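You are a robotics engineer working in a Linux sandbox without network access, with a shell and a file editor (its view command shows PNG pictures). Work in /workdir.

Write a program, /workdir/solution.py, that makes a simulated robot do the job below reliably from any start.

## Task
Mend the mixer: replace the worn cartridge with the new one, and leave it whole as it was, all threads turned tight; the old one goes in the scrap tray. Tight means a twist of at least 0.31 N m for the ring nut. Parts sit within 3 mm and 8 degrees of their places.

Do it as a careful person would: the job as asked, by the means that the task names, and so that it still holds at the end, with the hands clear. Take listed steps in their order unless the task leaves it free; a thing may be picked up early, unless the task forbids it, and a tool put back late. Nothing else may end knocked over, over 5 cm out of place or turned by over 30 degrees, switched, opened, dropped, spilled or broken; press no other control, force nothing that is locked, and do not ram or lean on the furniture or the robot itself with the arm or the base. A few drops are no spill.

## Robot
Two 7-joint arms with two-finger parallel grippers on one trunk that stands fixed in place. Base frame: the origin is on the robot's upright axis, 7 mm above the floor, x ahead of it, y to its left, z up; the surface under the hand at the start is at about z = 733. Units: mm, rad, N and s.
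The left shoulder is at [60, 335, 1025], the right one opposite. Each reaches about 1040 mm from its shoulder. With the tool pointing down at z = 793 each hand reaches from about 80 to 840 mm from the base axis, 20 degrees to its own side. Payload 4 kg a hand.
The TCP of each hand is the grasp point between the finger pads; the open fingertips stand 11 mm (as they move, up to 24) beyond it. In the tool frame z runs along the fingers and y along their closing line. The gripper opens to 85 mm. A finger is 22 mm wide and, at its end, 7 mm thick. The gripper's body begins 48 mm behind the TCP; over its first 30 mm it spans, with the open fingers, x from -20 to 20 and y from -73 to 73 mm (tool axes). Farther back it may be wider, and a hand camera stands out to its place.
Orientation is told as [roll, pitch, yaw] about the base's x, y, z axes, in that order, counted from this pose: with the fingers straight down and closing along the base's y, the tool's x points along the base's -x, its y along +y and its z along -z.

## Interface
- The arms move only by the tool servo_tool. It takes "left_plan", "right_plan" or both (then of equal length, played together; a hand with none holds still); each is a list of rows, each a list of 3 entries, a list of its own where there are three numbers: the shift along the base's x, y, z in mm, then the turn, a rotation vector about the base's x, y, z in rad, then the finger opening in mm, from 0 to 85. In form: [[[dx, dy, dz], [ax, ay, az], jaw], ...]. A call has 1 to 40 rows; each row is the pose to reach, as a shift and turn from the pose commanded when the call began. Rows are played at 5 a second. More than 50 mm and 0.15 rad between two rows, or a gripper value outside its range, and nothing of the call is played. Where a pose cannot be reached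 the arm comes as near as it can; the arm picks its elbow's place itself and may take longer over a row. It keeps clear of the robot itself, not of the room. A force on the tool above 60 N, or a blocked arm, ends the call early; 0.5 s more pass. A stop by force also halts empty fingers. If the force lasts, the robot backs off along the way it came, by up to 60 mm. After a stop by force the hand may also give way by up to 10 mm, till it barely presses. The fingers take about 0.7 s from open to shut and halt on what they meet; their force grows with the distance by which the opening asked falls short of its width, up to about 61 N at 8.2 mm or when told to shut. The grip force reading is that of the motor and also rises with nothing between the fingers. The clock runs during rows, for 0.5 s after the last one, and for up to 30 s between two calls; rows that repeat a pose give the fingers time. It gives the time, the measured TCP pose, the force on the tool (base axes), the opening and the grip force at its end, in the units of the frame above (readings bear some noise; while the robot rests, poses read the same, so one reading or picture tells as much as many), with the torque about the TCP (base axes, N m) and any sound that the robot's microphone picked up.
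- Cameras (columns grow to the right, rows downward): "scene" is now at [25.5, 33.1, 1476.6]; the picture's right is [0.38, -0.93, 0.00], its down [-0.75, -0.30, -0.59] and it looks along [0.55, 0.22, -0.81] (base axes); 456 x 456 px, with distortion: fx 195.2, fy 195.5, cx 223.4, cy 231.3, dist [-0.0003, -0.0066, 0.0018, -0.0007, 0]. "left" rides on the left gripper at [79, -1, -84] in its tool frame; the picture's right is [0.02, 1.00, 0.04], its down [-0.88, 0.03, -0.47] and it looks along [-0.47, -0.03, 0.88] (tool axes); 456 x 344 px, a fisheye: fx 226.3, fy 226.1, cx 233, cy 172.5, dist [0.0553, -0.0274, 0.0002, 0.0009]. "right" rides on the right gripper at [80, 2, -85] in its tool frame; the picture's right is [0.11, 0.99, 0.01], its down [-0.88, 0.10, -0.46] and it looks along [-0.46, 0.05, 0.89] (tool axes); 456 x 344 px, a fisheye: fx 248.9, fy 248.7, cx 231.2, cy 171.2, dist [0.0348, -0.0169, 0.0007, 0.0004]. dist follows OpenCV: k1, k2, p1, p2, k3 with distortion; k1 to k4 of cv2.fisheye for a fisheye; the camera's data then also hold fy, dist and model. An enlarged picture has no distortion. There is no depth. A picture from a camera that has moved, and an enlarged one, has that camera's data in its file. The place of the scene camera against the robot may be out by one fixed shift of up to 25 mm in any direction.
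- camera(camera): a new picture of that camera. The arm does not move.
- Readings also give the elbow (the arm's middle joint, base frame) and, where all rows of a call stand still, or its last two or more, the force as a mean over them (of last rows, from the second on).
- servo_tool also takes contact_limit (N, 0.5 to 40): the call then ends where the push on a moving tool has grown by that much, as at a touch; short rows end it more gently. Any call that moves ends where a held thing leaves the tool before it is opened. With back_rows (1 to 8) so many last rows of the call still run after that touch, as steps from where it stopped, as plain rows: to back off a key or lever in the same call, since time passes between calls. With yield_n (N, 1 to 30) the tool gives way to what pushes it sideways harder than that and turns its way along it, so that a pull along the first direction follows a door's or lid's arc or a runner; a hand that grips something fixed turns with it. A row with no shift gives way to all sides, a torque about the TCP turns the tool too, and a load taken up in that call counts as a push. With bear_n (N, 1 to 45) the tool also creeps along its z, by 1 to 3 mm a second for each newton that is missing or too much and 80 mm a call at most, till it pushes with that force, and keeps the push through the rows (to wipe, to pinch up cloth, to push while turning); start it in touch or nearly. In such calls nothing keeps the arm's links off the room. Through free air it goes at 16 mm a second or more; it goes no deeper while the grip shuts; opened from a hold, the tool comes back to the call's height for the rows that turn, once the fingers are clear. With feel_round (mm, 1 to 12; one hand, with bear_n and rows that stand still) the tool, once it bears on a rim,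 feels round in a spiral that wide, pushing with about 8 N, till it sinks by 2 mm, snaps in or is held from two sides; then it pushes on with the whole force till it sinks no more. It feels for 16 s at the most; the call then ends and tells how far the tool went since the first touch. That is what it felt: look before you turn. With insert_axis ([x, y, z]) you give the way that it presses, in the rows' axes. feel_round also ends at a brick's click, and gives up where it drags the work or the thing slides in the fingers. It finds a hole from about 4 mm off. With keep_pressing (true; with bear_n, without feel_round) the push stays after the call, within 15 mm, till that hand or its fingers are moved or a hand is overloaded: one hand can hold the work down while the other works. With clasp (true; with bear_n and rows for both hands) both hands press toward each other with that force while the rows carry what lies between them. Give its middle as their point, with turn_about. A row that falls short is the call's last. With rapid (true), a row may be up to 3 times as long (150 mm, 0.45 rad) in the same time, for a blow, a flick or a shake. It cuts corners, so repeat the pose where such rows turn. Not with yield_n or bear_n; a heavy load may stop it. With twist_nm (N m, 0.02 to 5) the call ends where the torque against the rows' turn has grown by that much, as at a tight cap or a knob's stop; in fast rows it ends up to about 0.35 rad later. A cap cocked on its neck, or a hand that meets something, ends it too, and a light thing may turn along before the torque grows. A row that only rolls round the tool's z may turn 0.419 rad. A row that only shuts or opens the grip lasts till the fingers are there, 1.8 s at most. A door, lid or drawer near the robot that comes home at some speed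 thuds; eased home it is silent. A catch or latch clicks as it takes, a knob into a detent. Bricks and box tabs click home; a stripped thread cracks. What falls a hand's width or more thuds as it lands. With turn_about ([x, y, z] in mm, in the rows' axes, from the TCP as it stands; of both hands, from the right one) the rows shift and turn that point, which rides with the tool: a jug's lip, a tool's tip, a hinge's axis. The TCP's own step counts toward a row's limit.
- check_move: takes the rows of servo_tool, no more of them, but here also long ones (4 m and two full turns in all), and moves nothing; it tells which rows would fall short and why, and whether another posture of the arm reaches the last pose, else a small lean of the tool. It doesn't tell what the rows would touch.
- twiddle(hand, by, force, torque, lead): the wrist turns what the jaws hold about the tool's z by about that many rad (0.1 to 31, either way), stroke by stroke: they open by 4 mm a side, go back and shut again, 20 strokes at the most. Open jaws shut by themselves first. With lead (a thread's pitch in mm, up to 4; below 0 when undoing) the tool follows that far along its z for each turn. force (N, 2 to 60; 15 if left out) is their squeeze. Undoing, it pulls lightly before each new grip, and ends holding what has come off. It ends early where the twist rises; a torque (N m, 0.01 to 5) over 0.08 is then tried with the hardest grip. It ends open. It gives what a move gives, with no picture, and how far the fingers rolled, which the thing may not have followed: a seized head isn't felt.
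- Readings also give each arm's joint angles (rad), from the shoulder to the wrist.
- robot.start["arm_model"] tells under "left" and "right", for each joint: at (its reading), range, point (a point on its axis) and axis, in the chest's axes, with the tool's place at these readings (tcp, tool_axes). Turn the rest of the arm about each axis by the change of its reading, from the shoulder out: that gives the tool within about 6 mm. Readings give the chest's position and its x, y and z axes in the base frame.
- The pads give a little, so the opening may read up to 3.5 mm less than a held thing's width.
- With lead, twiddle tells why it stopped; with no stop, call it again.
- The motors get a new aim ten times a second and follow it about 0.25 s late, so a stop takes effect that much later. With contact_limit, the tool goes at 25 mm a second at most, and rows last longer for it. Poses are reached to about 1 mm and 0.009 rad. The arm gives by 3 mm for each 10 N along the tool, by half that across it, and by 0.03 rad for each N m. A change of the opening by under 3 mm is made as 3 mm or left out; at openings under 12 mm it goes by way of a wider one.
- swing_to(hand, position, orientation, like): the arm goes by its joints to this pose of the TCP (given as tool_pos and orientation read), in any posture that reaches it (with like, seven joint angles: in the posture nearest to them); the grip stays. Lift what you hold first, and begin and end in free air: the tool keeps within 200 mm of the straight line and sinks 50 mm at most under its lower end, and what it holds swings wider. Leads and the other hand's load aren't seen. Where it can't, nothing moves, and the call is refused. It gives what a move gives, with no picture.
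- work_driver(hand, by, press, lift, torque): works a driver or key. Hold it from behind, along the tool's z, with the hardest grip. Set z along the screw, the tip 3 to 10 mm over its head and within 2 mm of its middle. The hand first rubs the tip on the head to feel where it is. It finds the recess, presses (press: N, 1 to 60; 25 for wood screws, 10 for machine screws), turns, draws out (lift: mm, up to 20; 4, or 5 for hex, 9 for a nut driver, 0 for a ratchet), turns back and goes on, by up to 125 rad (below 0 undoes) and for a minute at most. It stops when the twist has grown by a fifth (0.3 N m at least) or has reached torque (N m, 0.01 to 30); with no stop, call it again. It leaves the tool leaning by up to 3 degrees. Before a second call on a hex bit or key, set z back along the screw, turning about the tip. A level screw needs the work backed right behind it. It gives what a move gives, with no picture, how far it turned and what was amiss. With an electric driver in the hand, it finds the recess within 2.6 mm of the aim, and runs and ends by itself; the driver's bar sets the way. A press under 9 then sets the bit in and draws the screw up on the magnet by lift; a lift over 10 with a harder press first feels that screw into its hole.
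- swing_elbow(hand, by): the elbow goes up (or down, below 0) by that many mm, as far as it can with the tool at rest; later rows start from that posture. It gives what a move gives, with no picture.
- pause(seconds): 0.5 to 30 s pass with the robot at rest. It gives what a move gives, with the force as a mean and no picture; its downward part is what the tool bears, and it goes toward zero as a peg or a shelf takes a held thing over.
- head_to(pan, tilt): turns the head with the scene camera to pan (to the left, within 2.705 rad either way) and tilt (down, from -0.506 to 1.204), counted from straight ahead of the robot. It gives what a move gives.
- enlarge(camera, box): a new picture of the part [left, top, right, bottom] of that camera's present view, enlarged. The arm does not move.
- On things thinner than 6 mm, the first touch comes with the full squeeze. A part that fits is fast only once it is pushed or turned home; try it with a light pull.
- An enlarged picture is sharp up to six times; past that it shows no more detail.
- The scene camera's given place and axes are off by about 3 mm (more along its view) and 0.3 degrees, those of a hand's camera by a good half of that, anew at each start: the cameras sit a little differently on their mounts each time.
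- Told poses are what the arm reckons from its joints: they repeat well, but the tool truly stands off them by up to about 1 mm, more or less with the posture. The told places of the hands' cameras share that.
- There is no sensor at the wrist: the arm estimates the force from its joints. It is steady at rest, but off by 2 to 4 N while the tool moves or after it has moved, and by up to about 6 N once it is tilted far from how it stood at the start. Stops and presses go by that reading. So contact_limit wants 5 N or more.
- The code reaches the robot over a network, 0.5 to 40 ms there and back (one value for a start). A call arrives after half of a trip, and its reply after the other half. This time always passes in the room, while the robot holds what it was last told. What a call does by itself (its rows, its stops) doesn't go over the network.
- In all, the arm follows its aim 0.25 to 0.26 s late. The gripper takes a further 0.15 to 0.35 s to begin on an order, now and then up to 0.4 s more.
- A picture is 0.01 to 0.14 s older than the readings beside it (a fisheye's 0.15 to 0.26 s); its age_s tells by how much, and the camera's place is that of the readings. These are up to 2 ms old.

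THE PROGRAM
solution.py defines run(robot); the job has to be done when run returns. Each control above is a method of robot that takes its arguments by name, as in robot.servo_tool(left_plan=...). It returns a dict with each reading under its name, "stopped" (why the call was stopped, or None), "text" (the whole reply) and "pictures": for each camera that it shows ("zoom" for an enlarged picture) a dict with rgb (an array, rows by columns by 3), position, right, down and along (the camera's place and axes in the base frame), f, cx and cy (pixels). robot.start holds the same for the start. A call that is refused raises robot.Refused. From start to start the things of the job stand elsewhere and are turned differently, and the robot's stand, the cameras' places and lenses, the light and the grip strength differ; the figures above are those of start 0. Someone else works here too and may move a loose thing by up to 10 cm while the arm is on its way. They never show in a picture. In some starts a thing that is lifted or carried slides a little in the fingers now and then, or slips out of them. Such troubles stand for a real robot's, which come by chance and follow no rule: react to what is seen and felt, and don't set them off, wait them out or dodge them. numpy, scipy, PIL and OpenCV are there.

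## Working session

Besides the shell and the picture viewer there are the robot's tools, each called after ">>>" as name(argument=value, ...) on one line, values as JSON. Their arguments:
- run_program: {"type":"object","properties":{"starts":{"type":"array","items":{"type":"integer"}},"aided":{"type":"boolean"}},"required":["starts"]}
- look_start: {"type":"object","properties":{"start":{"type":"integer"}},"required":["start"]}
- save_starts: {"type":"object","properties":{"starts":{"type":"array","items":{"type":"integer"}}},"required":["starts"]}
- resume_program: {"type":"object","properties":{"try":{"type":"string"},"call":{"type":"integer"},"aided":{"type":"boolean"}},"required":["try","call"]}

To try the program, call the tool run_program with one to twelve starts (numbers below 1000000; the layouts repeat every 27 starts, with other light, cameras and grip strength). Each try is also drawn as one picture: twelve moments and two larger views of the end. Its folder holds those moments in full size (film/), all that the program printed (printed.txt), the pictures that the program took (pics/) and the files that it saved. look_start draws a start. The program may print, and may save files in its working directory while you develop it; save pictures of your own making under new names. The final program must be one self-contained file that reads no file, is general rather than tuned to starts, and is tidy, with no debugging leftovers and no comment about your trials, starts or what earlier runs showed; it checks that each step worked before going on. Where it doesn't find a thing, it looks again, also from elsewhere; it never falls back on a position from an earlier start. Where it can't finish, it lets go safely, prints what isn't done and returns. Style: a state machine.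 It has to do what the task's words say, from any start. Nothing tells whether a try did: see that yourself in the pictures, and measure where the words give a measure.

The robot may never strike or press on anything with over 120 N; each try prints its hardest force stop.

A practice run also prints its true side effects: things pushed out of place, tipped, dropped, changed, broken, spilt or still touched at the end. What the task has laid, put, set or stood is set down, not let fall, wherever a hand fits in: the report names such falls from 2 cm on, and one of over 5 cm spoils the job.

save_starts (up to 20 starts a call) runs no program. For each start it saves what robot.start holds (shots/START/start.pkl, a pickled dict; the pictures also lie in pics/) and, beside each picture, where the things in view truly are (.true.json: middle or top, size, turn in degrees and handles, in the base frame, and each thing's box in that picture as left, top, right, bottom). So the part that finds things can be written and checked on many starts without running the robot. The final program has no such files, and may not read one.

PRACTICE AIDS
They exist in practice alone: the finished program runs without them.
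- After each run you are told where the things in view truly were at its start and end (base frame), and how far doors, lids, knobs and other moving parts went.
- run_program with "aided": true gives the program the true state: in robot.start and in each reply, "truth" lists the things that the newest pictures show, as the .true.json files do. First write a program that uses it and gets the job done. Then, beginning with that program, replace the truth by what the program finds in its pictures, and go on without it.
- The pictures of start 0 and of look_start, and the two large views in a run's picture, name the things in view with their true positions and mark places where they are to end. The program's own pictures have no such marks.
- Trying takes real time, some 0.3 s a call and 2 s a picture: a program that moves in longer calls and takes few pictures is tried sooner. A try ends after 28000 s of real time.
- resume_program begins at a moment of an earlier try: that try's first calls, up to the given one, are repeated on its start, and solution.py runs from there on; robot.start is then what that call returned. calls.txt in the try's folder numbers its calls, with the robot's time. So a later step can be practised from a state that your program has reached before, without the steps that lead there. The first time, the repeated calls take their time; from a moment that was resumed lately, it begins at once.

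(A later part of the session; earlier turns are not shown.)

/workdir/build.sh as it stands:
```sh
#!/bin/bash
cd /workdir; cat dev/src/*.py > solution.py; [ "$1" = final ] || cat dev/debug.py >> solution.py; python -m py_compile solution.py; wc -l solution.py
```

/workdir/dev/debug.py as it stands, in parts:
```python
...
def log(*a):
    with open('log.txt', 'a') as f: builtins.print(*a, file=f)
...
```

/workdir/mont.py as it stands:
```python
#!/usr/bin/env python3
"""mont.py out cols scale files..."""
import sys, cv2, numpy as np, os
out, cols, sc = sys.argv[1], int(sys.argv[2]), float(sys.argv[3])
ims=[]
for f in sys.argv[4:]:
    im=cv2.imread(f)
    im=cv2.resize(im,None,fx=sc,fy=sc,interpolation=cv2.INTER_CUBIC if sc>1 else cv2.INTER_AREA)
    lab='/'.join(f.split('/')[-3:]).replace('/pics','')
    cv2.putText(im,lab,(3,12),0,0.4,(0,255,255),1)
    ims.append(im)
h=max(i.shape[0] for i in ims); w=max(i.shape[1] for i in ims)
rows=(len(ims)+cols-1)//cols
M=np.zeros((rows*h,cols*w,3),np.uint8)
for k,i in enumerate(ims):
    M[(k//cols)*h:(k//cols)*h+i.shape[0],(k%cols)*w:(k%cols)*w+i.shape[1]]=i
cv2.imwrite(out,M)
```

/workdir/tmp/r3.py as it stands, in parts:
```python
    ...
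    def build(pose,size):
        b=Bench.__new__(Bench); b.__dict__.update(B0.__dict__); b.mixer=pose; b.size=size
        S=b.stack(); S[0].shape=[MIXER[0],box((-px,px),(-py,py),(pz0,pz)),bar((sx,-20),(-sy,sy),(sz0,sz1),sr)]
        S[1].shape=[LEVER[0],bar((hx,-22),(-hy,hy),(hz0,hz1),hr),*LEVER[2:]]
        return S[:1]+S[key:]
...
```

```bash
cd /workdir; wc -l dev/src/*
grep -v "      T" runs/016_start9/log.txt | sed 's/ q .*\(STOP\|{\)/ \1/; s/ q [-0-9. ]*$//; s/servo //' | cut -c1-210 | awk '/== measure/,/== take_off stop/' ; echo ....; grep -v "      T" runs/016_start9/log.txt | sed 's/ q .*\(STOP\|{\)/ \1/; s/ q [-0-9. ]*$//; s/servo //' | cut -c1-210 | awk '/== unscrew/,/== park/' | tail -22; tail -1 runs/016_start9/log.txt; python mont.py tmp/a.png 9 0.45 runs/016_start9/fit_*.jpg
```

```text
  109 dev/src/a_base.py
  128 dev/src/b_view.py
  249 dev/src/c_solid.py
  131 dev/src/d_things.py
  145 dev/src/e_arm.py
  216 dev/src/f_bench.py
  152 dev/src/g_plan.py
  418 dev/src/h_job.py
 1548 total
== measure lever call 10 t 4.1 cpu 6 size 1.0000 level 740.1
 #11 l t10.2 4x[0.0 0.0 30.0|0.00 0.00 0.00|85]  -> 469.5 302.2 1129.9 | 0.000 -0.396 -0.002 F 2.1 0.4 -0.2 Tz -0.16 gap 85.2
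 #12 l t11.3 3x[0.0 0.0 -14.9|0.00 0.00 0.00|85]  -> 469.8 302.2 1115.2 | 0.002 -0.396 -0.002 F 1.3 0.1 2.9 Tz -0.07 gap 85.2
 #13 swing l t18.0   -> 436.9 536.6 1099.8 | -0.002 0.003 1.941 F 2.3 0.1 -0.3 Tz -0.08 gap 85.2
 #14 r t19.3 4x[0.0 0.0 30.0|0.00 0.00 0.00|85]  -> 469.9 -148.5 1130.2 | 0.002 -0.400 0.002 F 1.8 -0.7 -0.6 Tz 0.0 gap 85.2
 #15 r t20.4 3x[0.0 0.0 -15.0|0.00 0.00 0.00|85]  -> 470.0 -148.7 1115.1 | 0.002 -0.398 0.002 F -0.1 0.1 0.0 Tz -0.03 gap 85.2
 #16 swing r t26.8   -> 437.5 -536.6 1099.7 | -0.002 -0.002 -1.939 F -0.6 -0.4 0.6 Tz -0.1 gap 85.2
 #18 l t31.1 19x[187.5 -425.3 0.0|0.00 0.00 -0.43|85]  -> 624.7 111.1 1099.9 | 0.003 -0.004 1.519 F 0.4 0.5 0.0 Tz -0.12 gap 85.2
 #19 l t33.3 8x[-0.2 0.1 -160.0|-0.00 -0.00 -0.00|85]  -> 624.8 111.0 939.9 | 0.005 -0.003 1.510 F 0.6 -1.8 1.0 Tz -0.04 gap 85.2
 #20 enlarge
 #21 l t40.1 31x[-0.4 0.4 0.0|0.00 0.00 2.80|85]  -> 624.4 111.4 939.6 | 0.002 -0.002 -1.974 F 1.2 -1.1 1.1 Tz -0.04 gap 85.2
 #22 enlarge
 #23 l t46.8 31x[0.3 -0.3 0.1|-0.00 -0.00 -2.80|85]  -> 624.4 111.0 939.8 | 0.001 -0.002 1.515 F 0.5 0.1 0.4 Tz -0.03 gap 85.2
    fit see_mixer sup 0.68 d [-0.39  1.68  0.36] deg [-0.   -0.1   0.43] at [626.06 111.43 740.5 ] yaw -92.8 cpu 0.5
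    fit see_mixer sup 0.68 d [-0.    0.    0.01] deg [-0.   -0.11  0.01] at [626.07 111.43 740.51] yaw -92.8 cpu 0.3
    fit see_mixer sup 0.71 d [-0.18  0.19 -0.78] deg [0.06 0.13 0.2 ] at [626.4  112.05 739.72] yaw -92.6 cpu 0.5
    fit see_mixer sup 0.71 d [-0.01 -0.   -0.02] deg [0.06 0.13 0.74] at [626.4  112.06 739.7 ] yaw -92.6 cpu 0.3
== choose lever call 23 t 46.8 cpu 10 size 0.9987 level 740.5
== take_off lever call 23 t 46.8 cpu 10 size 0.9987 level 740.5
 #24 l t52.5 3x[1.7 0.6 -14.8|-0.00 -0.00 0.01|67]  -> 625.8 111.0 925.2 | 0.000 -0.002 1.525 F 1.3 -1.6 1.5 Tz 0.06 gap 67.2
 #25 enlarge
    fit see_mixer sup 0.67 d [ 0.04 -0.07 -0.46] deg [-0.    0.04 -0.37] at [626.13 111.75 740.02] yaw -93.0 cpu 0.3
    fit see_mounted sup 0.79 d [ 0.17 -0.06  0.27] deg [-0.08 -0.04  0.44] at [626.01 110.77 860.46] yaw -92.6 cpu 0.2
 #26 l t54.3 3x[0.0 -0.6 -8.3|-0.00 0.00 0.00|67]  -> 625.9 111.2 916.6 | 0.002 -0.002 1.524 F 1.7 -1.4 2.1 Tz 0.1 gap 67.2
 #27 l t56.2 7x[0.1 -0.2 -31.9|-0.00 -0.00 0.00|67] {'contact_limit': 10} -> 626.8 110.5 884.9 | 0.002 -0.002 1.524 F 0.8 0.7 0.7 Tz 0.07 gap 67.2
 #28 l t58.3 2x[0.0 0.0 0.0|0.00 0.00 0.00|0]  -> 626.3 111.3 885.3 | 0.000 0.004 1.525 F -0.5 2.9 0.1 Tz 0.03 gap 50.8
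== lift lever call 28 t 58.3 cpu 11 size 0.9987 level 740.5
 #29 l t60.2 7x[0.0 0.0 40.0|0.00 0.00 0.00|0]  -> 626.0 110.8 925.3 | -0.002 0.005 1.524 F 0.7 0.1 -2.7 Tz -0.01 gap 50.8
 #30 enlarge
    fit see_held sup 0.70 d [-0.08 -0.18 -0.39] deg [-0.02 -0.24 -0.38] at [626.23 110.6  900.53] yaw -93.1 cpu 0.1
== choose lever call 30 t 60.2 cpu 11 size 0.9987 level 740.5
== park lever call 30 t 60.2 cpu 11 size 0.9987 level 740.5
 #32 l t61.6 3x[0.0 0.0 12.0|0.00 0.00 0.00|0]  -> 626.3 110.9 936.9 | 0.000 0.005 1.524 F 1.9 0.3 -2.7 Tz -0.09 gap 50.8
 #33 l t63.8 8x[-106.4 108.1 -0.0|0.05 -0.00 -0.00|0]  -> 519.6 218.9 937.0 | -0.005 -0.047 1.526 F 2.5 -1.5 -0.7 Tz -0.06 gap 50.8
 #34 l t65.9 8x[0.1 0.0 -146.7|-0.00 0.00 -0.00|0]  -> 519.7 218.6 790.1 | -0.005 -0.047 1.526 F 2.4 -0.2 -0.4 Tz 0.12 gap 50.8
 #35 enlarge
    fit see_held sup 0.73 d [-0.28  0.14 -0.3 ] deg [-0.05  0.04 -0.06] at [519.91 219.41 765.05] yaw -93.0 cpu 0.1
 #36 l t67.2 3x[0.2 0.4 -14.6|0.00 0.00 0.00|0]  -> 519.7 219.3 776.1 | 0.002 -0.044 1.526 F 2.2 0.4 0.4 Tz 0.12 gap 50.8
 #37 l t68.9 5x[0.1 -0.0 -16.5|0.00 -0.00 -0.00|0] {'contact_limit': 6.0} -> 520.3 218.8 765.3 | 0.002 -0.044 1.526 F 0.7 0.5 1.8 Tz 0.09 gap 50.8 STOP stopped in row 5 (left hand): the force on the tool change
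 #38 l t70.2 2x[0.0 0.0 0.0|0.00 0.00 0.00|67]  -> 520.3 219.6 765.3 | 0.002 -0.044 1.526 F 1.2 0.0 1.9 Tz 0.15 gap 66.8
 #39 l t71.7 5x[0.0 0.0 40.0|0.00 0.00 0.00|67]  -> 520.4 219.3 805.4 | 0.002 -0.044 1.526 F 1.1 -1.1 0.4 Tz -0.2 gap 66.8
 #40 enlarge
    fit see_part sup 0.74 d [-0.25 -0.13 -0.19] deg [0. 0. 0.] at [520.09 219.41 740.06] yaw -93.0 cpu 0.2
    fit see_part sup 0.80 d [-0.   -0.06  0.13] deg [ 0.    0.   -0.03] at [520.09 219.35 740.19] yaw -93.0 cpu 0.1
== choose lever call 40 t 71.7 cpu 13 size 0.9987 level 740.5
PRINT The lever is on the table.
== choose stop ring call 40 t 71.7 cpu 13 size 0.9987 level 740.5
== take_off stop ring call 40 t 71.7 cpu 13 size 0.9987 level 740.5
....
 #99 l t164.4 1x[0.0 0.0 -4.1|0.00 0.00 0.00|0]  -> 626.3 111.6 863.5 | -0.002 0.002 -1.953 F -1.7 -0.8 1.5 Tz -0.15 gap 45.2
 #100 l t165.8 2x[0.0 0.0 0.0|0.00 0.00 0.00|58]  -> 625.6 112.5 862.5 | -0.002 0.002 -1.953 F 0.7 -0.3 1.3 Tz -0.1 gap 57.6
 #101 l t169.0 10x[0.0 0.0 0.0|0.00 0.00 -2.80|58]  -> 625.3 111.4 863.7 | -0.005 0.002 1.527 F 1.9 0.6 0.9 Tz 0.01 gap 57.6
 #102 l t171.0 2x[0.0 0.0 0.0|0.00 0.00 0.00|0]  -> 625.9 110.7 863.0 | -0.005 0.002 1.529 F 1.9 0.2 1.1 Tz -0.06 gap 45.6
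 #103 l t175.6 20x[0.0 0.0 4.5|0.00 0.00 2.80|0]  -> 626.4 112.2 863.4 | -0.003 -0.002 -1.951 F 4.3 -3.4 -3.3 Tz -0.06 gap 45.6
 #104 l t176.3 1x[0.0 0.0 -4.1|0.00 0.00 0.00|0]  -> 626.4 112.2 863.4 | -0.003 -0.002 -1.953 F 1.4 -0.9 1.3 Tz -0.03 gap 45.6
 #105 l t177.7 2x[0.0 0.0 0.0|0.00 0.00 0.00|58]  -> 626.4 112.2 863.5 | -0.003 -0.002 -1.955 F 1.0 0.1 1.2 Tz -0.06 gap 57.6
 #106 l t180.9 10x[0.0 0.0 0.0|0.00 0.00 -2.80|58]  -> 625.2 111.2 863.1 | -0.007 0.002 1.527 F 1.2 -0.8 0.2 Tz -0.04 gap 57.6
 #107 l t182.8 2x[0.0 0.0 0.0|0.00 0.00 0.00|0]  -> 626.0 111.7 863.3 | -0.009 0.004 1.529 F 1.2 -0.5 0.5 Tz -0.18 gap 45.6
 #108 l t187.3 20x[0.0 0.0 4.5|0.00 0.00 2.80|0]  -> 626.2 111.7 864.0 | -0.007 -0.002 -1.951 F 3.4 -4.2 -7.8 Tz -0.19 gap 45.6
 #109 l t188.0 1x[0.0 0.0 -4.1|0.00 0.00 0.00|0]  -> 626.2 111.7 864.0 | -0.007 -0.002 -1.953 F 2.4 -3.9 1.0 Tz -0.16 gap 45.6
 #110 l t189.4 2x[0.0 0.0 0.0|0.00 0.00 0.00|58]  -> 625.9 112.8 864.2 | -0.007 -0.002 -1.953 F 2.0 -1.6 1.5 Tz 0.13 gap 58.0
 #111 l t192.7 10x[0.0 0.0 0.0|0.00 0.00 -2.80|58]  -> 625.1 111.1 863.2 | -0.005 0.002 1.529 F 0.3 -0.9 1.2 Tz -0.03 gap 58.0
 #112 l t194.7 2x[0.0 0.0 0.0|0.00 0.00 0.00|0]  -> 626.1 111.1 863.7 | -0.007 0.002 1.529 F 0.3 -1.2 0.7 Tz -0.04 gap 45.6
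 #113 l t199.2 20x[0.0 0.0 4.5|0.00 0.00 2.80|0]  -> 625.4 112.0 868.2 | 0.000 0.004 -1.951 F 2.2 0.9 0.4 Tz 0.06 gap 45.6
 #114 l t200.4 3x[0.0 0.0 8.0|0.00 0.00 0.00|0] {'contact_limit': 6.0} -> 625.2 112.1 876.0 | -0.002 0.003 -1.953 F 1.0 0.7 -1.3 Tz -0.15 gap 45.6
== lift ring nut call 114 t 200.4 cpu 16 size 0.9987 level 740.5
 #115 l t202.7 9x[0.0 0.0 53.0|0.00 0.00 0.00|0]  -> 625.2 112.3 929.6 | -0.002 0.003 -1.953 F 0.9 0.1 -2.6 Tz -0.16 gap 45.6
 #116 enlarge
    fit see_held sup 0.74 d [0.41 0.17 0.59] deg [ 0.12 -0.53  0.  ] at [625.18 111.88 906.79] yaw 68.1 cpu 0.1
== choose ring nut call 116 t 202.7 cpu 16 size 0.9987 level 740.5
== park ring nut call 116 t 202.7 cpu 16 size 0.9987 level 740.5
real 540.0391464233398 cpu 32.63455956
```

View /workdir/tmp/a.png

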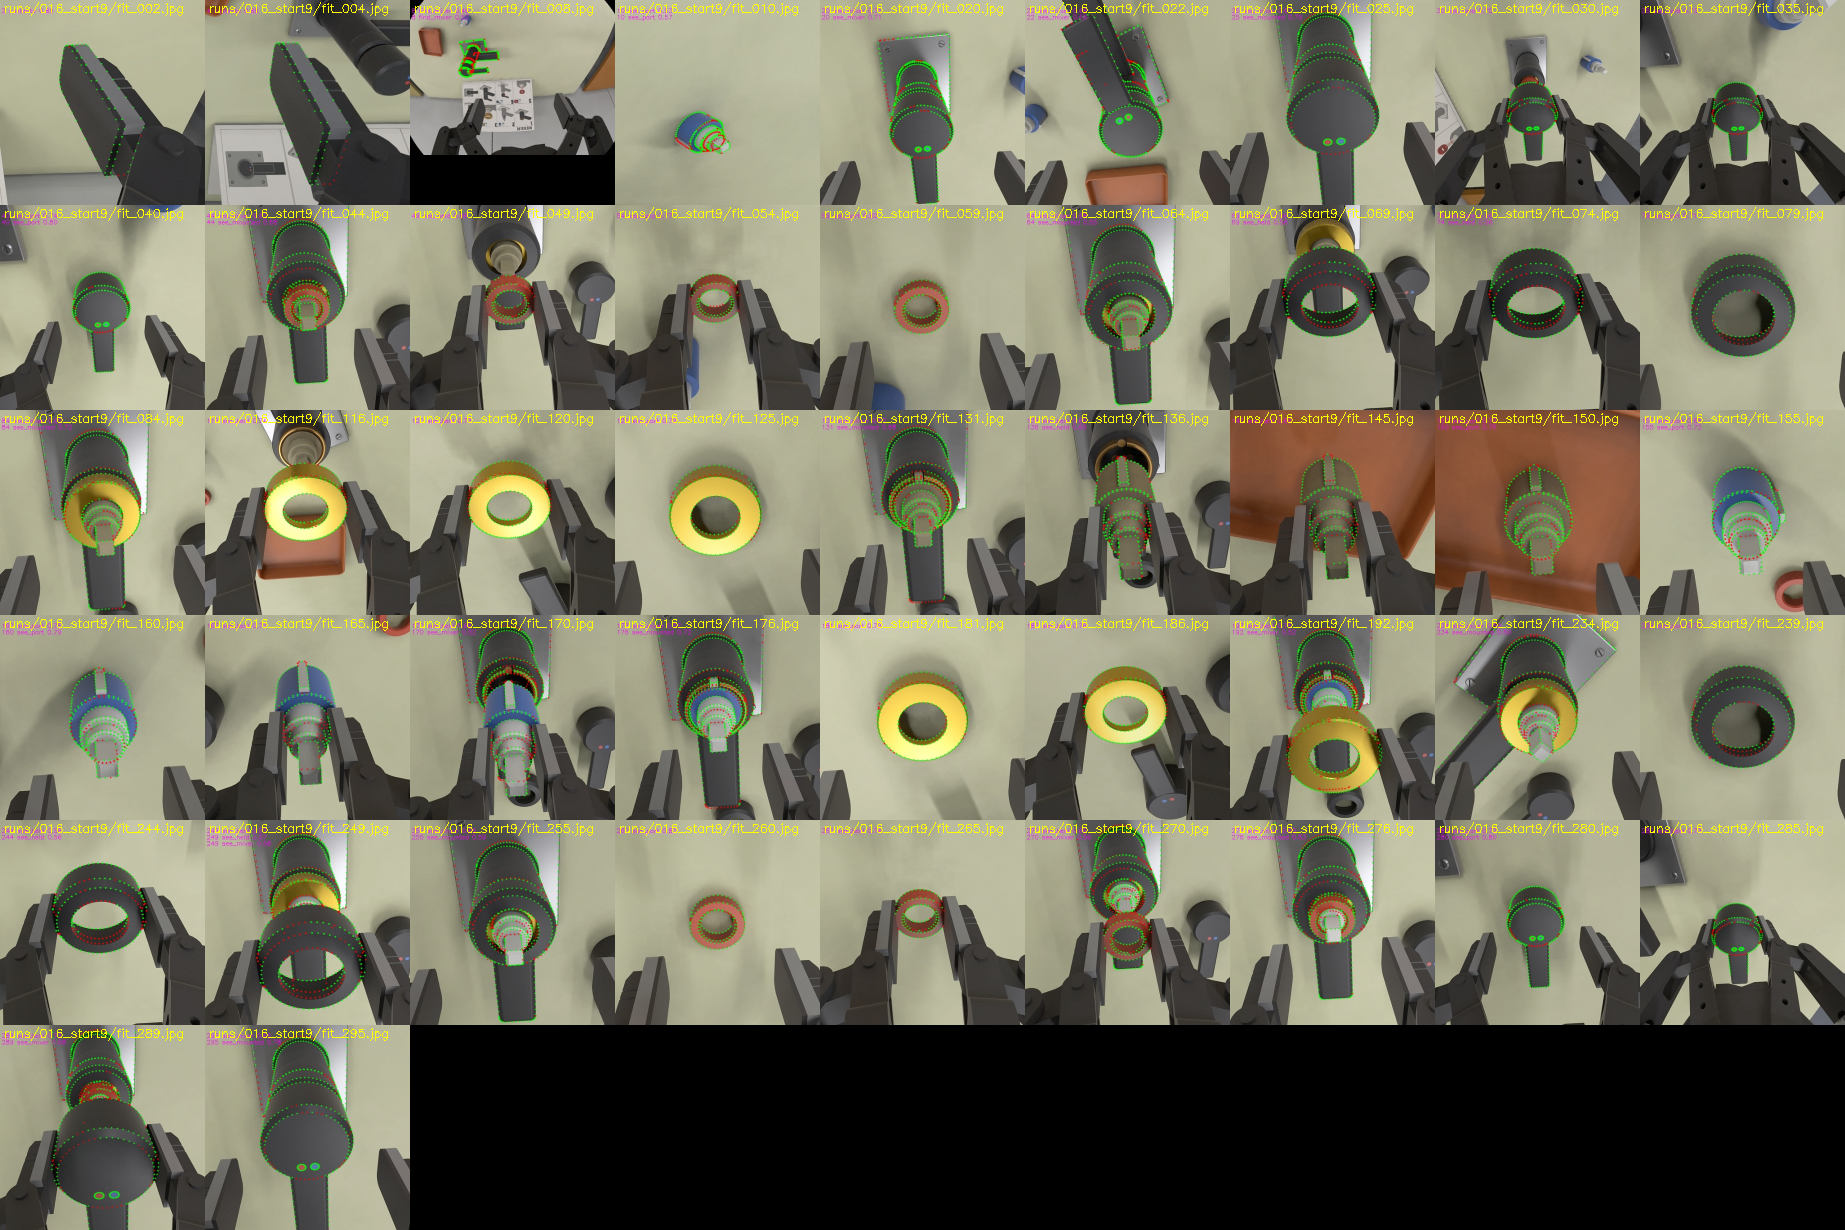

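```bash
cd /workdir && cat build.sh && wc -l dev/src/*.py dev/debug.py && cat dev/src/a_base.py dev/src/b_view.py dev/src/c_solid.py
```

```text
#!/bin/bash
cd /workdir; cat dev/src/*.py > solution.py; [ "$1" = final ] || cat dev/debug.py >> solution.py; python -m py_compile solution.py; wc -l solution.py
  109 dev/src/a_base.py
  128 dev/src/b_view.py
  249 dev/src/c_solid.py
  131 dev/src/d_things.py
  145 dev/src/e_arm.py
  216 dev/src/f_bench.py
  152 dev/src/g_plan.py
  418 dev/src/h_job.py
   68 dev/debug.py
 1616 total
"""Replace the worn cartridge of a mixer tap.

A state machine takes off the lever, stop ring, dome and ring nut, puts the worn cartridge
in the scrap tray, fits the new one and builds the mixer up again. Things are located by
fitting their shapes to the edges in the hand cameras' pictures, and every step is checked
by sight or by feel. Units are mm, rad, N and N m; a pose is a 4 x 4 matrix.
"""
import math
from dataclasses import dataclass, replace
from enum import Enum, auto
from functools import cached_property, lru_cache
from operator import itemgetter

import cv2
import numpy as np
from scipy import ndimage
from scipy.spatial.transform import Rotation

UP = np.array([0.0, 0.0, 1.0])
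first = itemgetter(0)


class Setback(Exception):
    """A step did not work; it is worth looking again and retrying."""


# ---------------------------------------------------------------- poses

def frame(axes=np.eye(3), origin=(0, 0, 0)):
    pose = np.eye(4)
    pose[:3, :3], pose[:3, 3] = axes, origin
    return pose


def shift(x=0.0, y=0.0, z=0.0):
    return frame(origin=(x, y, z))


def turn(x=0.0, y=0.0, z=0.0):
    return frame(Rotation.from_rotvec([x, y, z]).as_matrix())


def inv(pose):
    return np.linalg.inv(pose)


def apply(pose, points):
    return np.asarray(points, float) @ pose[:3, :3].T + pose[:3, 3]


def norm(vectors):
    return np.linalg.norm(vectors, axis=-1)


def unit(vectors):
    return vectors / (norm(vectors)[..., None] + 1e-12)


def wrap(angle):
    return (angle + math.pi) % math.tau - math.pi


def turn_between(a, b):
    """Rotation vector, in base axes, that takes pose a's axes to pose b's."""
    return Rotation.from_matrix(b[:3, :3] @ a[:3, :3].T).as_rotvec()


def between(a, b, share):
    """The pose that share of the straight way from a to b."""
    axes = (turn(*turn_between(a, b) * share) @ a)[:3, :3]
    return frame(axes, a[:3, 3] + (b[:3, 3] - a[:3, 3]) * share)


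def apart(a, b):
    """Distance and angle between two poses."""
    return norm(a[:3, 3] - b[:3, 3]), norm(turn_between(a, b))


def heading(pose):
    """How far a pose is turned about the vertical, judged by its y axis."""
    return math.atan2(-pose[0, 1], pose[1, 1])


def upright(position, yaw=0.0):
    return shift(*position) @ turn(z=yaw)


def tilt(pose):
    return math.acos(np.clip(pose[2, 2], -1, 1))


def tool_pose(position, yaw=0.0, lean=0.0):
    """Fingers down; at yaw 0 the camera is on the robot's side, and lean points them away."""
    return upright(position, yaw) @ turn(y=math.pi - lean)


def grid(*axes):
    return np.stack(np.meshgrid(*axes, indexing="ij"), -1).reshape(-1, len(axes))


def around(reach, step):
    return np.arange(-round(reach / step), round(reach / step) + 1) * step


def circle(radius, z, count):
    angle = (np.arange(count) + 0.5) * math.tau / count
    return np.stack([radius * np.cos(angle), radius * np.sin(angle), np.full(count, z)], -1)


# ---------------------------------------------------------------- pictures

class View:
    """A picture with its camera's place and lens."""

    BINS = 12

    def __init__(self, picture, correction=np.eye(4), screens=()):
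        self.rgb = np.asarray(picture["rgb"], np.float32)
        self.size = np.array(self.rgb.shape[1::-1])
        axes = np.column_stack([picture[key] for key in ("right", "down", "along")])
        self.pose = frame(axes, picture["position"]) @ correction
        self.focal = np.array([picture["f"], picture.get("fy", picture["f"])])
        self.centre = np.array([picture["cx"], picture["cy"]])
        self.dist, self.fisheye = picture.get("dist"), picture.get("model") == "fisheye"
        self.screens = list(screens)        # bodies that ride with the camera and hide things

    @property
    def eye(self):
        return self.pose[:3, 3]

    def project(self, points, pose=None):
        x, y, z = np.moveaxis(apply(inv(self.pose if pose is None else pose), points), -1, 0)
        k = self.dist
        if self.fisheye:
            r = np.hypot(x, y) + 1e-9
            t = np.minimum(np.arctan2(r, z), 1.4)
            gain = t * (1 + k[0] * t**2 + k[1] * t**4 + k[2] * t**6 + k[3] * t**8) / r
            u, v = x * gain, y * gain
        else:
            u, v = x / np.maximum(z, 1), y / np.maximum(z, 1)
            if k is not None:
                r2 = np.minimum(u * u + v * v, 4)
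                gain = 1 + k[0] * r2 + k[1] * r2**2 + k[4] * r2**3 + 2 * k[2] * v + 2 * k[3] * u
                u, v = u * gain + k[3] * r2, v * gain + k[2] * r2
        return np.stack([u, v], -1) * self.focal + self.centre

    def on_level(self, pixels, z):
        """Where the rays through these pixels of a wide view meet the level z."""
        flat = np.ascontiguousarray((pixels - self.centre) / self.focal)
        flat = cv2.fisheye.undistortPoints(flat[None], np.eye(3), np.array(self.dist, float))[0]
        rays = np.column_stack([flat, np.ones(len(flat))]) @ self.pose[:3, :3].T
        return self.eye + rays * ((z - self.eye[2]) / np.minimum(rays[:, 2:], -0.01))

    def shows(self, pixels, border=3):
        return np.all((pixels >= border) & (pixels < self.size - 1 - border), -1)

    def lookup(self, pixels):
        """Row and column indices of the nearest pixels."""
        index = np.clip(np.rint(pixels), 0, self.size - 1).astype(int)
        return index[..., 1], index[..., 0]

    def pixels_per_mm(self, point):
        return self.focal[0] / norm(point - self.eye)

    def sample(self, mask, points):
        """Which points are in view and fall on the mask."""
        pixels = self.project(points)
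        return mask[self.lookup(pixels)] & self.shows(pixels)

    def cover(self, bodies=()):
        """Mask of the pixels that the hand and these bodies take up."""
        mask = np.zeros(self.rgb.shape[:2], np.uint8)
        for body in [*self.screens, *bodies]:
            for piece in body.pieces():
                pixels = np.rint(self.project(piece.skin())).astype(np.int32)
                cv2.fillConvexPoly(mask, cv2.convexHull(pixels), 1)
        return ndimage.binary_dilation(mask, iterations=2)

    @cached_property
    def tones(self):
        """Red, green and blue as shares of the table's colour, which fills most of a wide view."""
        smooth = cv2.GaussianBlur(self.rgb, (0, 0), 1.0) + 3
        width, height = self.size
        middle = smooth[:height // 2, width // 5:-width // 5].reshape(-1, 3)
        table = np.median(middle[middle.sum(1) > 0.7 * np.median(middle.sum(1))], 0)
        return np.moveaxis(smooth / table, -1, 0)

    @cached_property
    def bare(self):
        """Mask of the bare table: the largest stretch of its colour that no edge crosses."""
        plain = (self.tones.min(0) > 0.5) & (self.tones.max(0) < 1.2 * self.tones.min(0))
        place, _, nearest = self.edges
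        plain[self.lookup(place[np.unique(nearest)])] = False
        label, _ = ndimage.label(ndimage.distance_transform_edt(plain) > 7)
        largest = np.argmax(np.bincount(label.ravel(), minlength=2)[1:]) + 1
        return ndimage.distance_transform_edt(label != largest) < 7

    @cached_property
    def edges(self):
        """Sub-pixel place and weight of the edge pixels, and per direction the nearest one."""
        red, green, blue = np.moveaxis(self.rgb, -1, 0)
        planes = [cv2.GaussianBlur((red + green + blue) / 3, (0, 0), 1.3),
                  cv2.GaussianBlur((red - green) / 2.5, (0, 0), 1.8),
                  cv2.GaussianBlur((red + green - 2 * blue) / 4.5, (0, 0), 1.8)]
        gx = np.array([cv2.Sobel(plane, -1, 1, 0, scale=1 / 8) for plane in planes])
        gy = np.array([cv2.Sobel(plane, -1, 0, 1, scale=1 / 8) for plane in planes])
        xx, yy, xy = (gx * gx).sum(0), (gy * gy).sum(0), (gx * gy).sum(0)
        strength, angle = np.sqrt(xx + yy), 0.5 * np.arctan2(2 * xy, xx - yy)
        normal = np.dstack([np.cos(angle), np.sin(angle)])
        pixels = np.dstack(np.meshgrid(*map(np.arange, self.size))).astype(np.float32)
        ahead, behind = (cv2.remap(strength, pixels + side * normal, None, cv2.INTER_LINEAR)
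                         for side in (1, -1))
        floor = max(2.6 * np.median(strength), 0.6)
        ridge = (strength > floor) & (strength >= ahead) & (strength > behind)
        _, label, stats, _ = cv2.connectedComponentsWithStats(ridge.astype(np.uint8))
        ridge &= stats[label, cv2.CC_STAT_AREA] >= 8
        offset = 0.5 * (ahead - behind) / np.maximum(2 * strength - ahead - behind, 1e-6)
        place = pixels + normal * np.clip(offset, -0.5, 0.5)[..., None]
        nearest = []
        for k in range(self.BINS):
            alike = ridge & (np.abs(np.sin(angle - k * math.pi / self.BINS)) < 0.33)
            alike[0, 0] = True
            _, rank = cv2.distanceTransformWithLabels(
                (~alike).astype(np.uint8), cv2.DIST_L2, 5, labelType=cv2.DIST_LABEL_PIXEL)
            nearest.append(np.flatnonzero(alike).astype(np.int32)[rank - 1])
        weight = np.clip(strength / (4 * floor), 0.4, 1)
        return place.reshape(-1, 2), weight.ravel(), np.array(nearest)

    def match(self, pixels, normals):
        """The way from each pixel to the nearest edge with that normal, and the edge's weight."""
        place, weight, nearest = self.edges
        angle = np.arctan2(normals[..., 1], normals[..., 0])
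        direction = np.rint(angle * self.BINS / math.pi).astype(int) % self.BINS
        index = nearest[(direction, *self.lookup(pixels))]
        return place[index] - pixels, weight[index] * self.shows(pixels)


# ---------------------------------------------------------------- shapes

class Lathe:
    """A solid of revolution about z, given by its closed (radius, height) section."""

    CELL, PAD = 0.125, 2.0

    def __init__(self, *section):
        self.section = np.array(section, float)

    @cached_property
    def field(self):
        low = self.section.min(0) - self.PAD
        cells = np.ceil((self.section.max(0) + self.PAD - low) / self.CELL).astype(int)
        corners = self.section - [self.PAD, 0] * (self.section[:, :1] == 0)
        inside = np.zeros(cells[::-1], np.uint8)
        cv2.fillPoly(inside, [np.rint((corners - low) / self.CELL).astype(np.int32)], 1)
        signed = ndimage.distance_transform_edt(1 - inside) - ndimage.distance_transform_edt(inside)
        return low, signed.T * self.CELL

    def distance(self, points):
        low, signed = self.field
        r = (np.hypot(points[..., 0], points[..., 1]) - low[0]) / self.CELL
        z = (points[..., 2] - low[1]) / self.CELL
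        i, j = np.clip(r, 0, signed.shape[0] - 1), np.clip(z, 0, signed.shape[1] - 1)
        beyond = np.hypot(r - i, z - j) * self.CELL
        return signed[(i + 0.5).astype(int), (j + 0.5).astype(int)] + beyond

    def edges(self, eye):
        """Points and tangents of the rims, and of the side lines as they appear from the eye."""
        for r, z in self.section[self.section[:, 0] > 0]:
            points = circle(r, z, int(12 + 2 * r))
            yield points, np.cross(UP, points) / r
        for (r0, z0), (r1, z1) in zip(self.section, self.section[1:]):
            if z1 - z0 > 3 and np.hypot(*eye[:2]) > r0 + 1:
                half = math.acos(r0 / np.hypot(*eye[:2]))
                for angle in math.atan2(eye[1], eye[0]) + np.array([-half, half]):
                    out = np.array([math.cos(angle), math.sin(angle), 0])
                    yield line(r0 * out + z0 * UP, r1 * out + z1 * UP)


class Prism:
    """A convex outline (anticlockwise) drawn out from low to high along one axis."""

    def __init__(self, outline, low, high, axis=2, sharp=True):
        self.outline, self.low, self.high = np.array(outline, float), low, high
        self.axes = np.roll(np.eye(3), 2 - axis, 0)
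        self.sharp = sharp

    def distance(self, points):
        u, v, w = np.moveaxis(points @ self.axes.T, -1, 0)
        result = np.maximum(self.low - w, w - self.high)
        for a, b in zip(self.outline, np.roll(self.outline, -1, 0)):
            along = unit(b - a)
            result = np.maximum(result, (u - a[0]) * along[1] - (v - a[1]) * along[0])
        return result

    def edges(self, eye):
        following = np.roll(self.outline, -1, 0)
        (du, dv), (u, v) = (following - self.outline).T, (self.axes[:2] @ eye - self.outline).T
        facing = u * dv > v * du
        for a, b, grazed in zip(self.outline, following, facing != np.roll(facing, 1)):
            for w in (self.low, self.high):
                yield line(np.append(a, w) @ self.axes, np.append(b, w) @ self.axes)
            if self.sharp or grazed:
                yield line(np.append(a, self.low) @ self.axes, np.append(a, self.high) @ self.axes)


class Spot:
    """A round mark on a level face."""

    def __init__(self, x, y, z, radius):
        self.centre, self.radius = np.array([x, y, z]), radius

    def distance(self, points):
        return norm(points - self.centre)

    def edges(self, eye):
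        rim = circle(1, 0, 20)
        yield self.centre + self.radius * rim, np.cross(UP, rim)


def line(a, b):
    count = max(int(1.8 * math.sqrt(norm(b - a)) - 1), 0)
    points = a + np.outer((np.arange(count) + 0.5) / max(count, 1), b - a)
    return points, np.tile(unit(b - a), (count, 1))


def box(x, y, z):
    return Prism([(x[0], y[0]), (x[1], y[0]), (x[1], y[1]), (x[0], y[1])], *z)


def bar(x, y, z, radius):
    """A box whose edges along x are rounded."""
    rim = circle(radius, 0, 12)[:, :2]
    centres = np.where(rim > 0, np.array([y[1], z[1]]) - radius, np.array([y[0], z[0]]) + radius)
    return Prism(centres + rim, *x, axis=0, sharp=False)


class Body:
    """A shape (a list of the pieces above) at a pose and a size."""

    def __init__(self, shape, pose, size=1.0):
        self.shape, self.pose, self.size = shape, pose, size

    def moved(self, motion):
        return Body(self.shape, motion @ self.pose, self.size)

    def pieces(self):
        return [Body([piece], self.pose, self.size) for piece in self.shape]

    def distance(self, points):
        local = apply(inv(self.pose), points) / self.size
        return np.min([piece.distance(local) for piece in self.shape], 0) * self.size

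    def edges(self, eye):
        eye = apply(inv(self.pose), eye) / self.size
        points, tangents = zip(*(edge for piece in self.shape for edge in piece.edges(eye)))
        return (apply(self.pose, np.concatenate(points) * self.size),
                np.concatenate(tangents) @ self.pose[:3, :3].T)

    def skin(self):
        return self.edges(self.pose[:3, 3])[0]


def in_sight(points, eye, bodies):
    """Which points can be seen from the eye, by marching along their rays."""
    rays, length = unit(eye - points), norm(eye - points)
    gone, seen = np.full(len(points), 0.7), np.ones(len(points), bool)
    live = np.arange(len(points))
    while len(live) and bodies:
        at = points[live] + rays[live] * gone[live, None]
        free = np.min([body.distance(at) for body in bodies], 0)
        seen[live] = free > -0.2
        gone[live] += np.maximum(free, 0.7 + 0.04 * gone[live])
        live = live[seen[live] & (gone[live] < length[live])]
    return seen


# ---------------------------------------------------------------- fitting shapes to pictures

class Outline:
    """The edges that some bodies show in some views, as one rigid thing with its own frame."""

    def __init__(self, views, bodies, pose, others=()):
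        self.pose, self.samples = pose, []
        for view in views:
            points, tangents = map(np.concatenate, zip(*(b.edges(view.eye) for b in bodies)))
            keep = view.shows(view.project(points))
            keep[keep] = in_sight(points[keep], view.eye, [*bodies, *others, *view.screens])
            points, tangents = points[keep], tangents[keep]
            along = view.project(points + 0.1 * tangents) - view.project(points)
            scale = view.pixels_per_mm(points)
            keep = norm(along) > 0.025 * scale
            if keep.any():
                self.samples.append((view, apply(inv(pose), points[keep]),
                                     unit(along[keep] @ [[0, -1], [1, 0]]), np.median(scale)))
        self.count = sum(len(sample[1]) for sample in self.samples)

    def support(self, tolerance=0.5, moves=np.eye(4)[None]):
        """For each move in the own frame, the share of the outline that lies on picture edges."""
        total = np.zeros(len(moves))
        poses = self.pose @ moves
        for view, points, normals, scale in self.samples:
            moved = points @ poses[:, :3, :3].transpose(0, 2, 1) + poses[:, None, :3, 3]
            pixels = view.project(moved)
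            way, weight = view.match(pixels, np.broadcast_to(normals, pixels.shape))
            near = 1 - (norm(way) / max(tolerance * scale, 1.8))**2
            total += (np.sqrt(weight) * np.maximum(near, 0)).sum(1)
        return total / max(self.count, 30)

    def settle(self, spread, tolerances, prior):
        """Least-squares shift and turn onto the edges, drawn gently toward the prior."""
        step = np.zeros(6)
        for tolerance in tolerances:
            matrix, vector = np.eye(6), (prior - step) / np.maximum(spread, 1e-9)
            for view, points, normals, scale in self.samples:
                local = apply(step_pose(step), points)
                pixels = view.project(apply(self.pose, local))
                way, weight = view.match(pixels, normals)
                limit = max(tolerance * scale, 2.0)
                weight = weight * (np.maximum(1 - (norm(way) / limit)**2, 0) / limit)**2
                motions = ([np.broadcast_to(axis, local.shape) for axis in np.eye(3)]
                           + [np.cross(axis, local - step[:3]) for axis in np.eye(3)])
                nudged = view.project(apply(self.pose, local + 1e-3 * np.array(motions)))
                slope = ((nudged - pixels) * normals).sum(-1) * 1e3 * spread[:, None]
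                matrix += (slope * weight) @ slope.T
                vector += (slope * weight) @ (way * normals).sum(-1)
            step += np.linalg.solve(matrix, vector) * spread
        return step


def step_pose(step):
    return shift(*step[:3]) @ turn(*step[3:])


def moves(x=(0,), y=(0,), z=(0,), pitch=(0,), yaw=(0,)):
    """Every combination of these shifts and turns, as poses."""
    values = grid(x, y, z, pitch, yaw)
    poses = np.tile(np.eye(4), (len(values), 1, 1))
    poses[:, :3, :3] = Rotation.from_euler("yz", values[:, 3:]).as_matrix()
    poses[:, :3, 3] = values[:, :3]
    return poses


def sightwise(view, pivot, reach):
    """Moves within this reach: close together across the line of sight, wide apart along it."""
    poses = moves(around(reach, 1.2), around(reach, 1.2), around(min(reach, 12), 4))
    eye = apply(inv(pivot), view.eye)
    poses[:, :2, 3] += poses[:, 2:3, 3] * eye[:2] / eye[2]
    return poses


class Fit:
    """The motion that lays some bodies onto the edges in the views, and how well it does.

    It starts from the best of the moves in search. The spread tells how far each of the
    three shifts and three turns may then be off; 0 fixes it. Both count in the pivot's frame.
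    """

    def __init__(self, views, bodies, pivot, spread, search=None, catch=1.5, others=()):
        def outline_at(pose):
            return Outline(views, [body.moved(pose @ inv(pivot)) for body in bodies], pose, others)

        outline, gone = outline_at(pivot), np.zeros(6)
        if search is not None:
            scores = np.concatenate([outline.support(catch, batch) for batch
                                     in np.array_split(search, len(search) // 100 + 1)])
            outline = outline_at(pivot @ search[np.argmax(scores)])
        for tolerances in (np.geomspace(catch, 0.8, 8), np.geomspace(0.8, 0.4, 5)):
            step = outline.settle(np.array(spread, float), tolerances, -gone)
            outline, gone = outline_at(outline.pose @ step_pose(step)), gone + step
        self.motion, self.support = outline.pose @ inv(pivot), outline.support()[0]


def best_turn(views, body, others=(), tolerance=0.6):
    """The body's pose, turned about its axis to where its unround pieces fit the views best."""
    def evidence(pose):
        round_piece, *rest = Body(body.shape, pose, body.size).pieces()
        outline = Outline(views, rest, pose, [round_piece, *others])
        supports = outline.support(tolerance, nudges)
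        found = supports.max() * max(outline.count, 30) - 0.3 * outline.count
        return found, pose @ nudges[supports.argmax()]

    nudges = moves(yaw=around(0.1, 0.01))
    turns = [body.pose @ turn(z=angle) for angle in np.arange(0, math.tau, 0.2)]
    return max(map(evidence, turns), key=first)[1]
```

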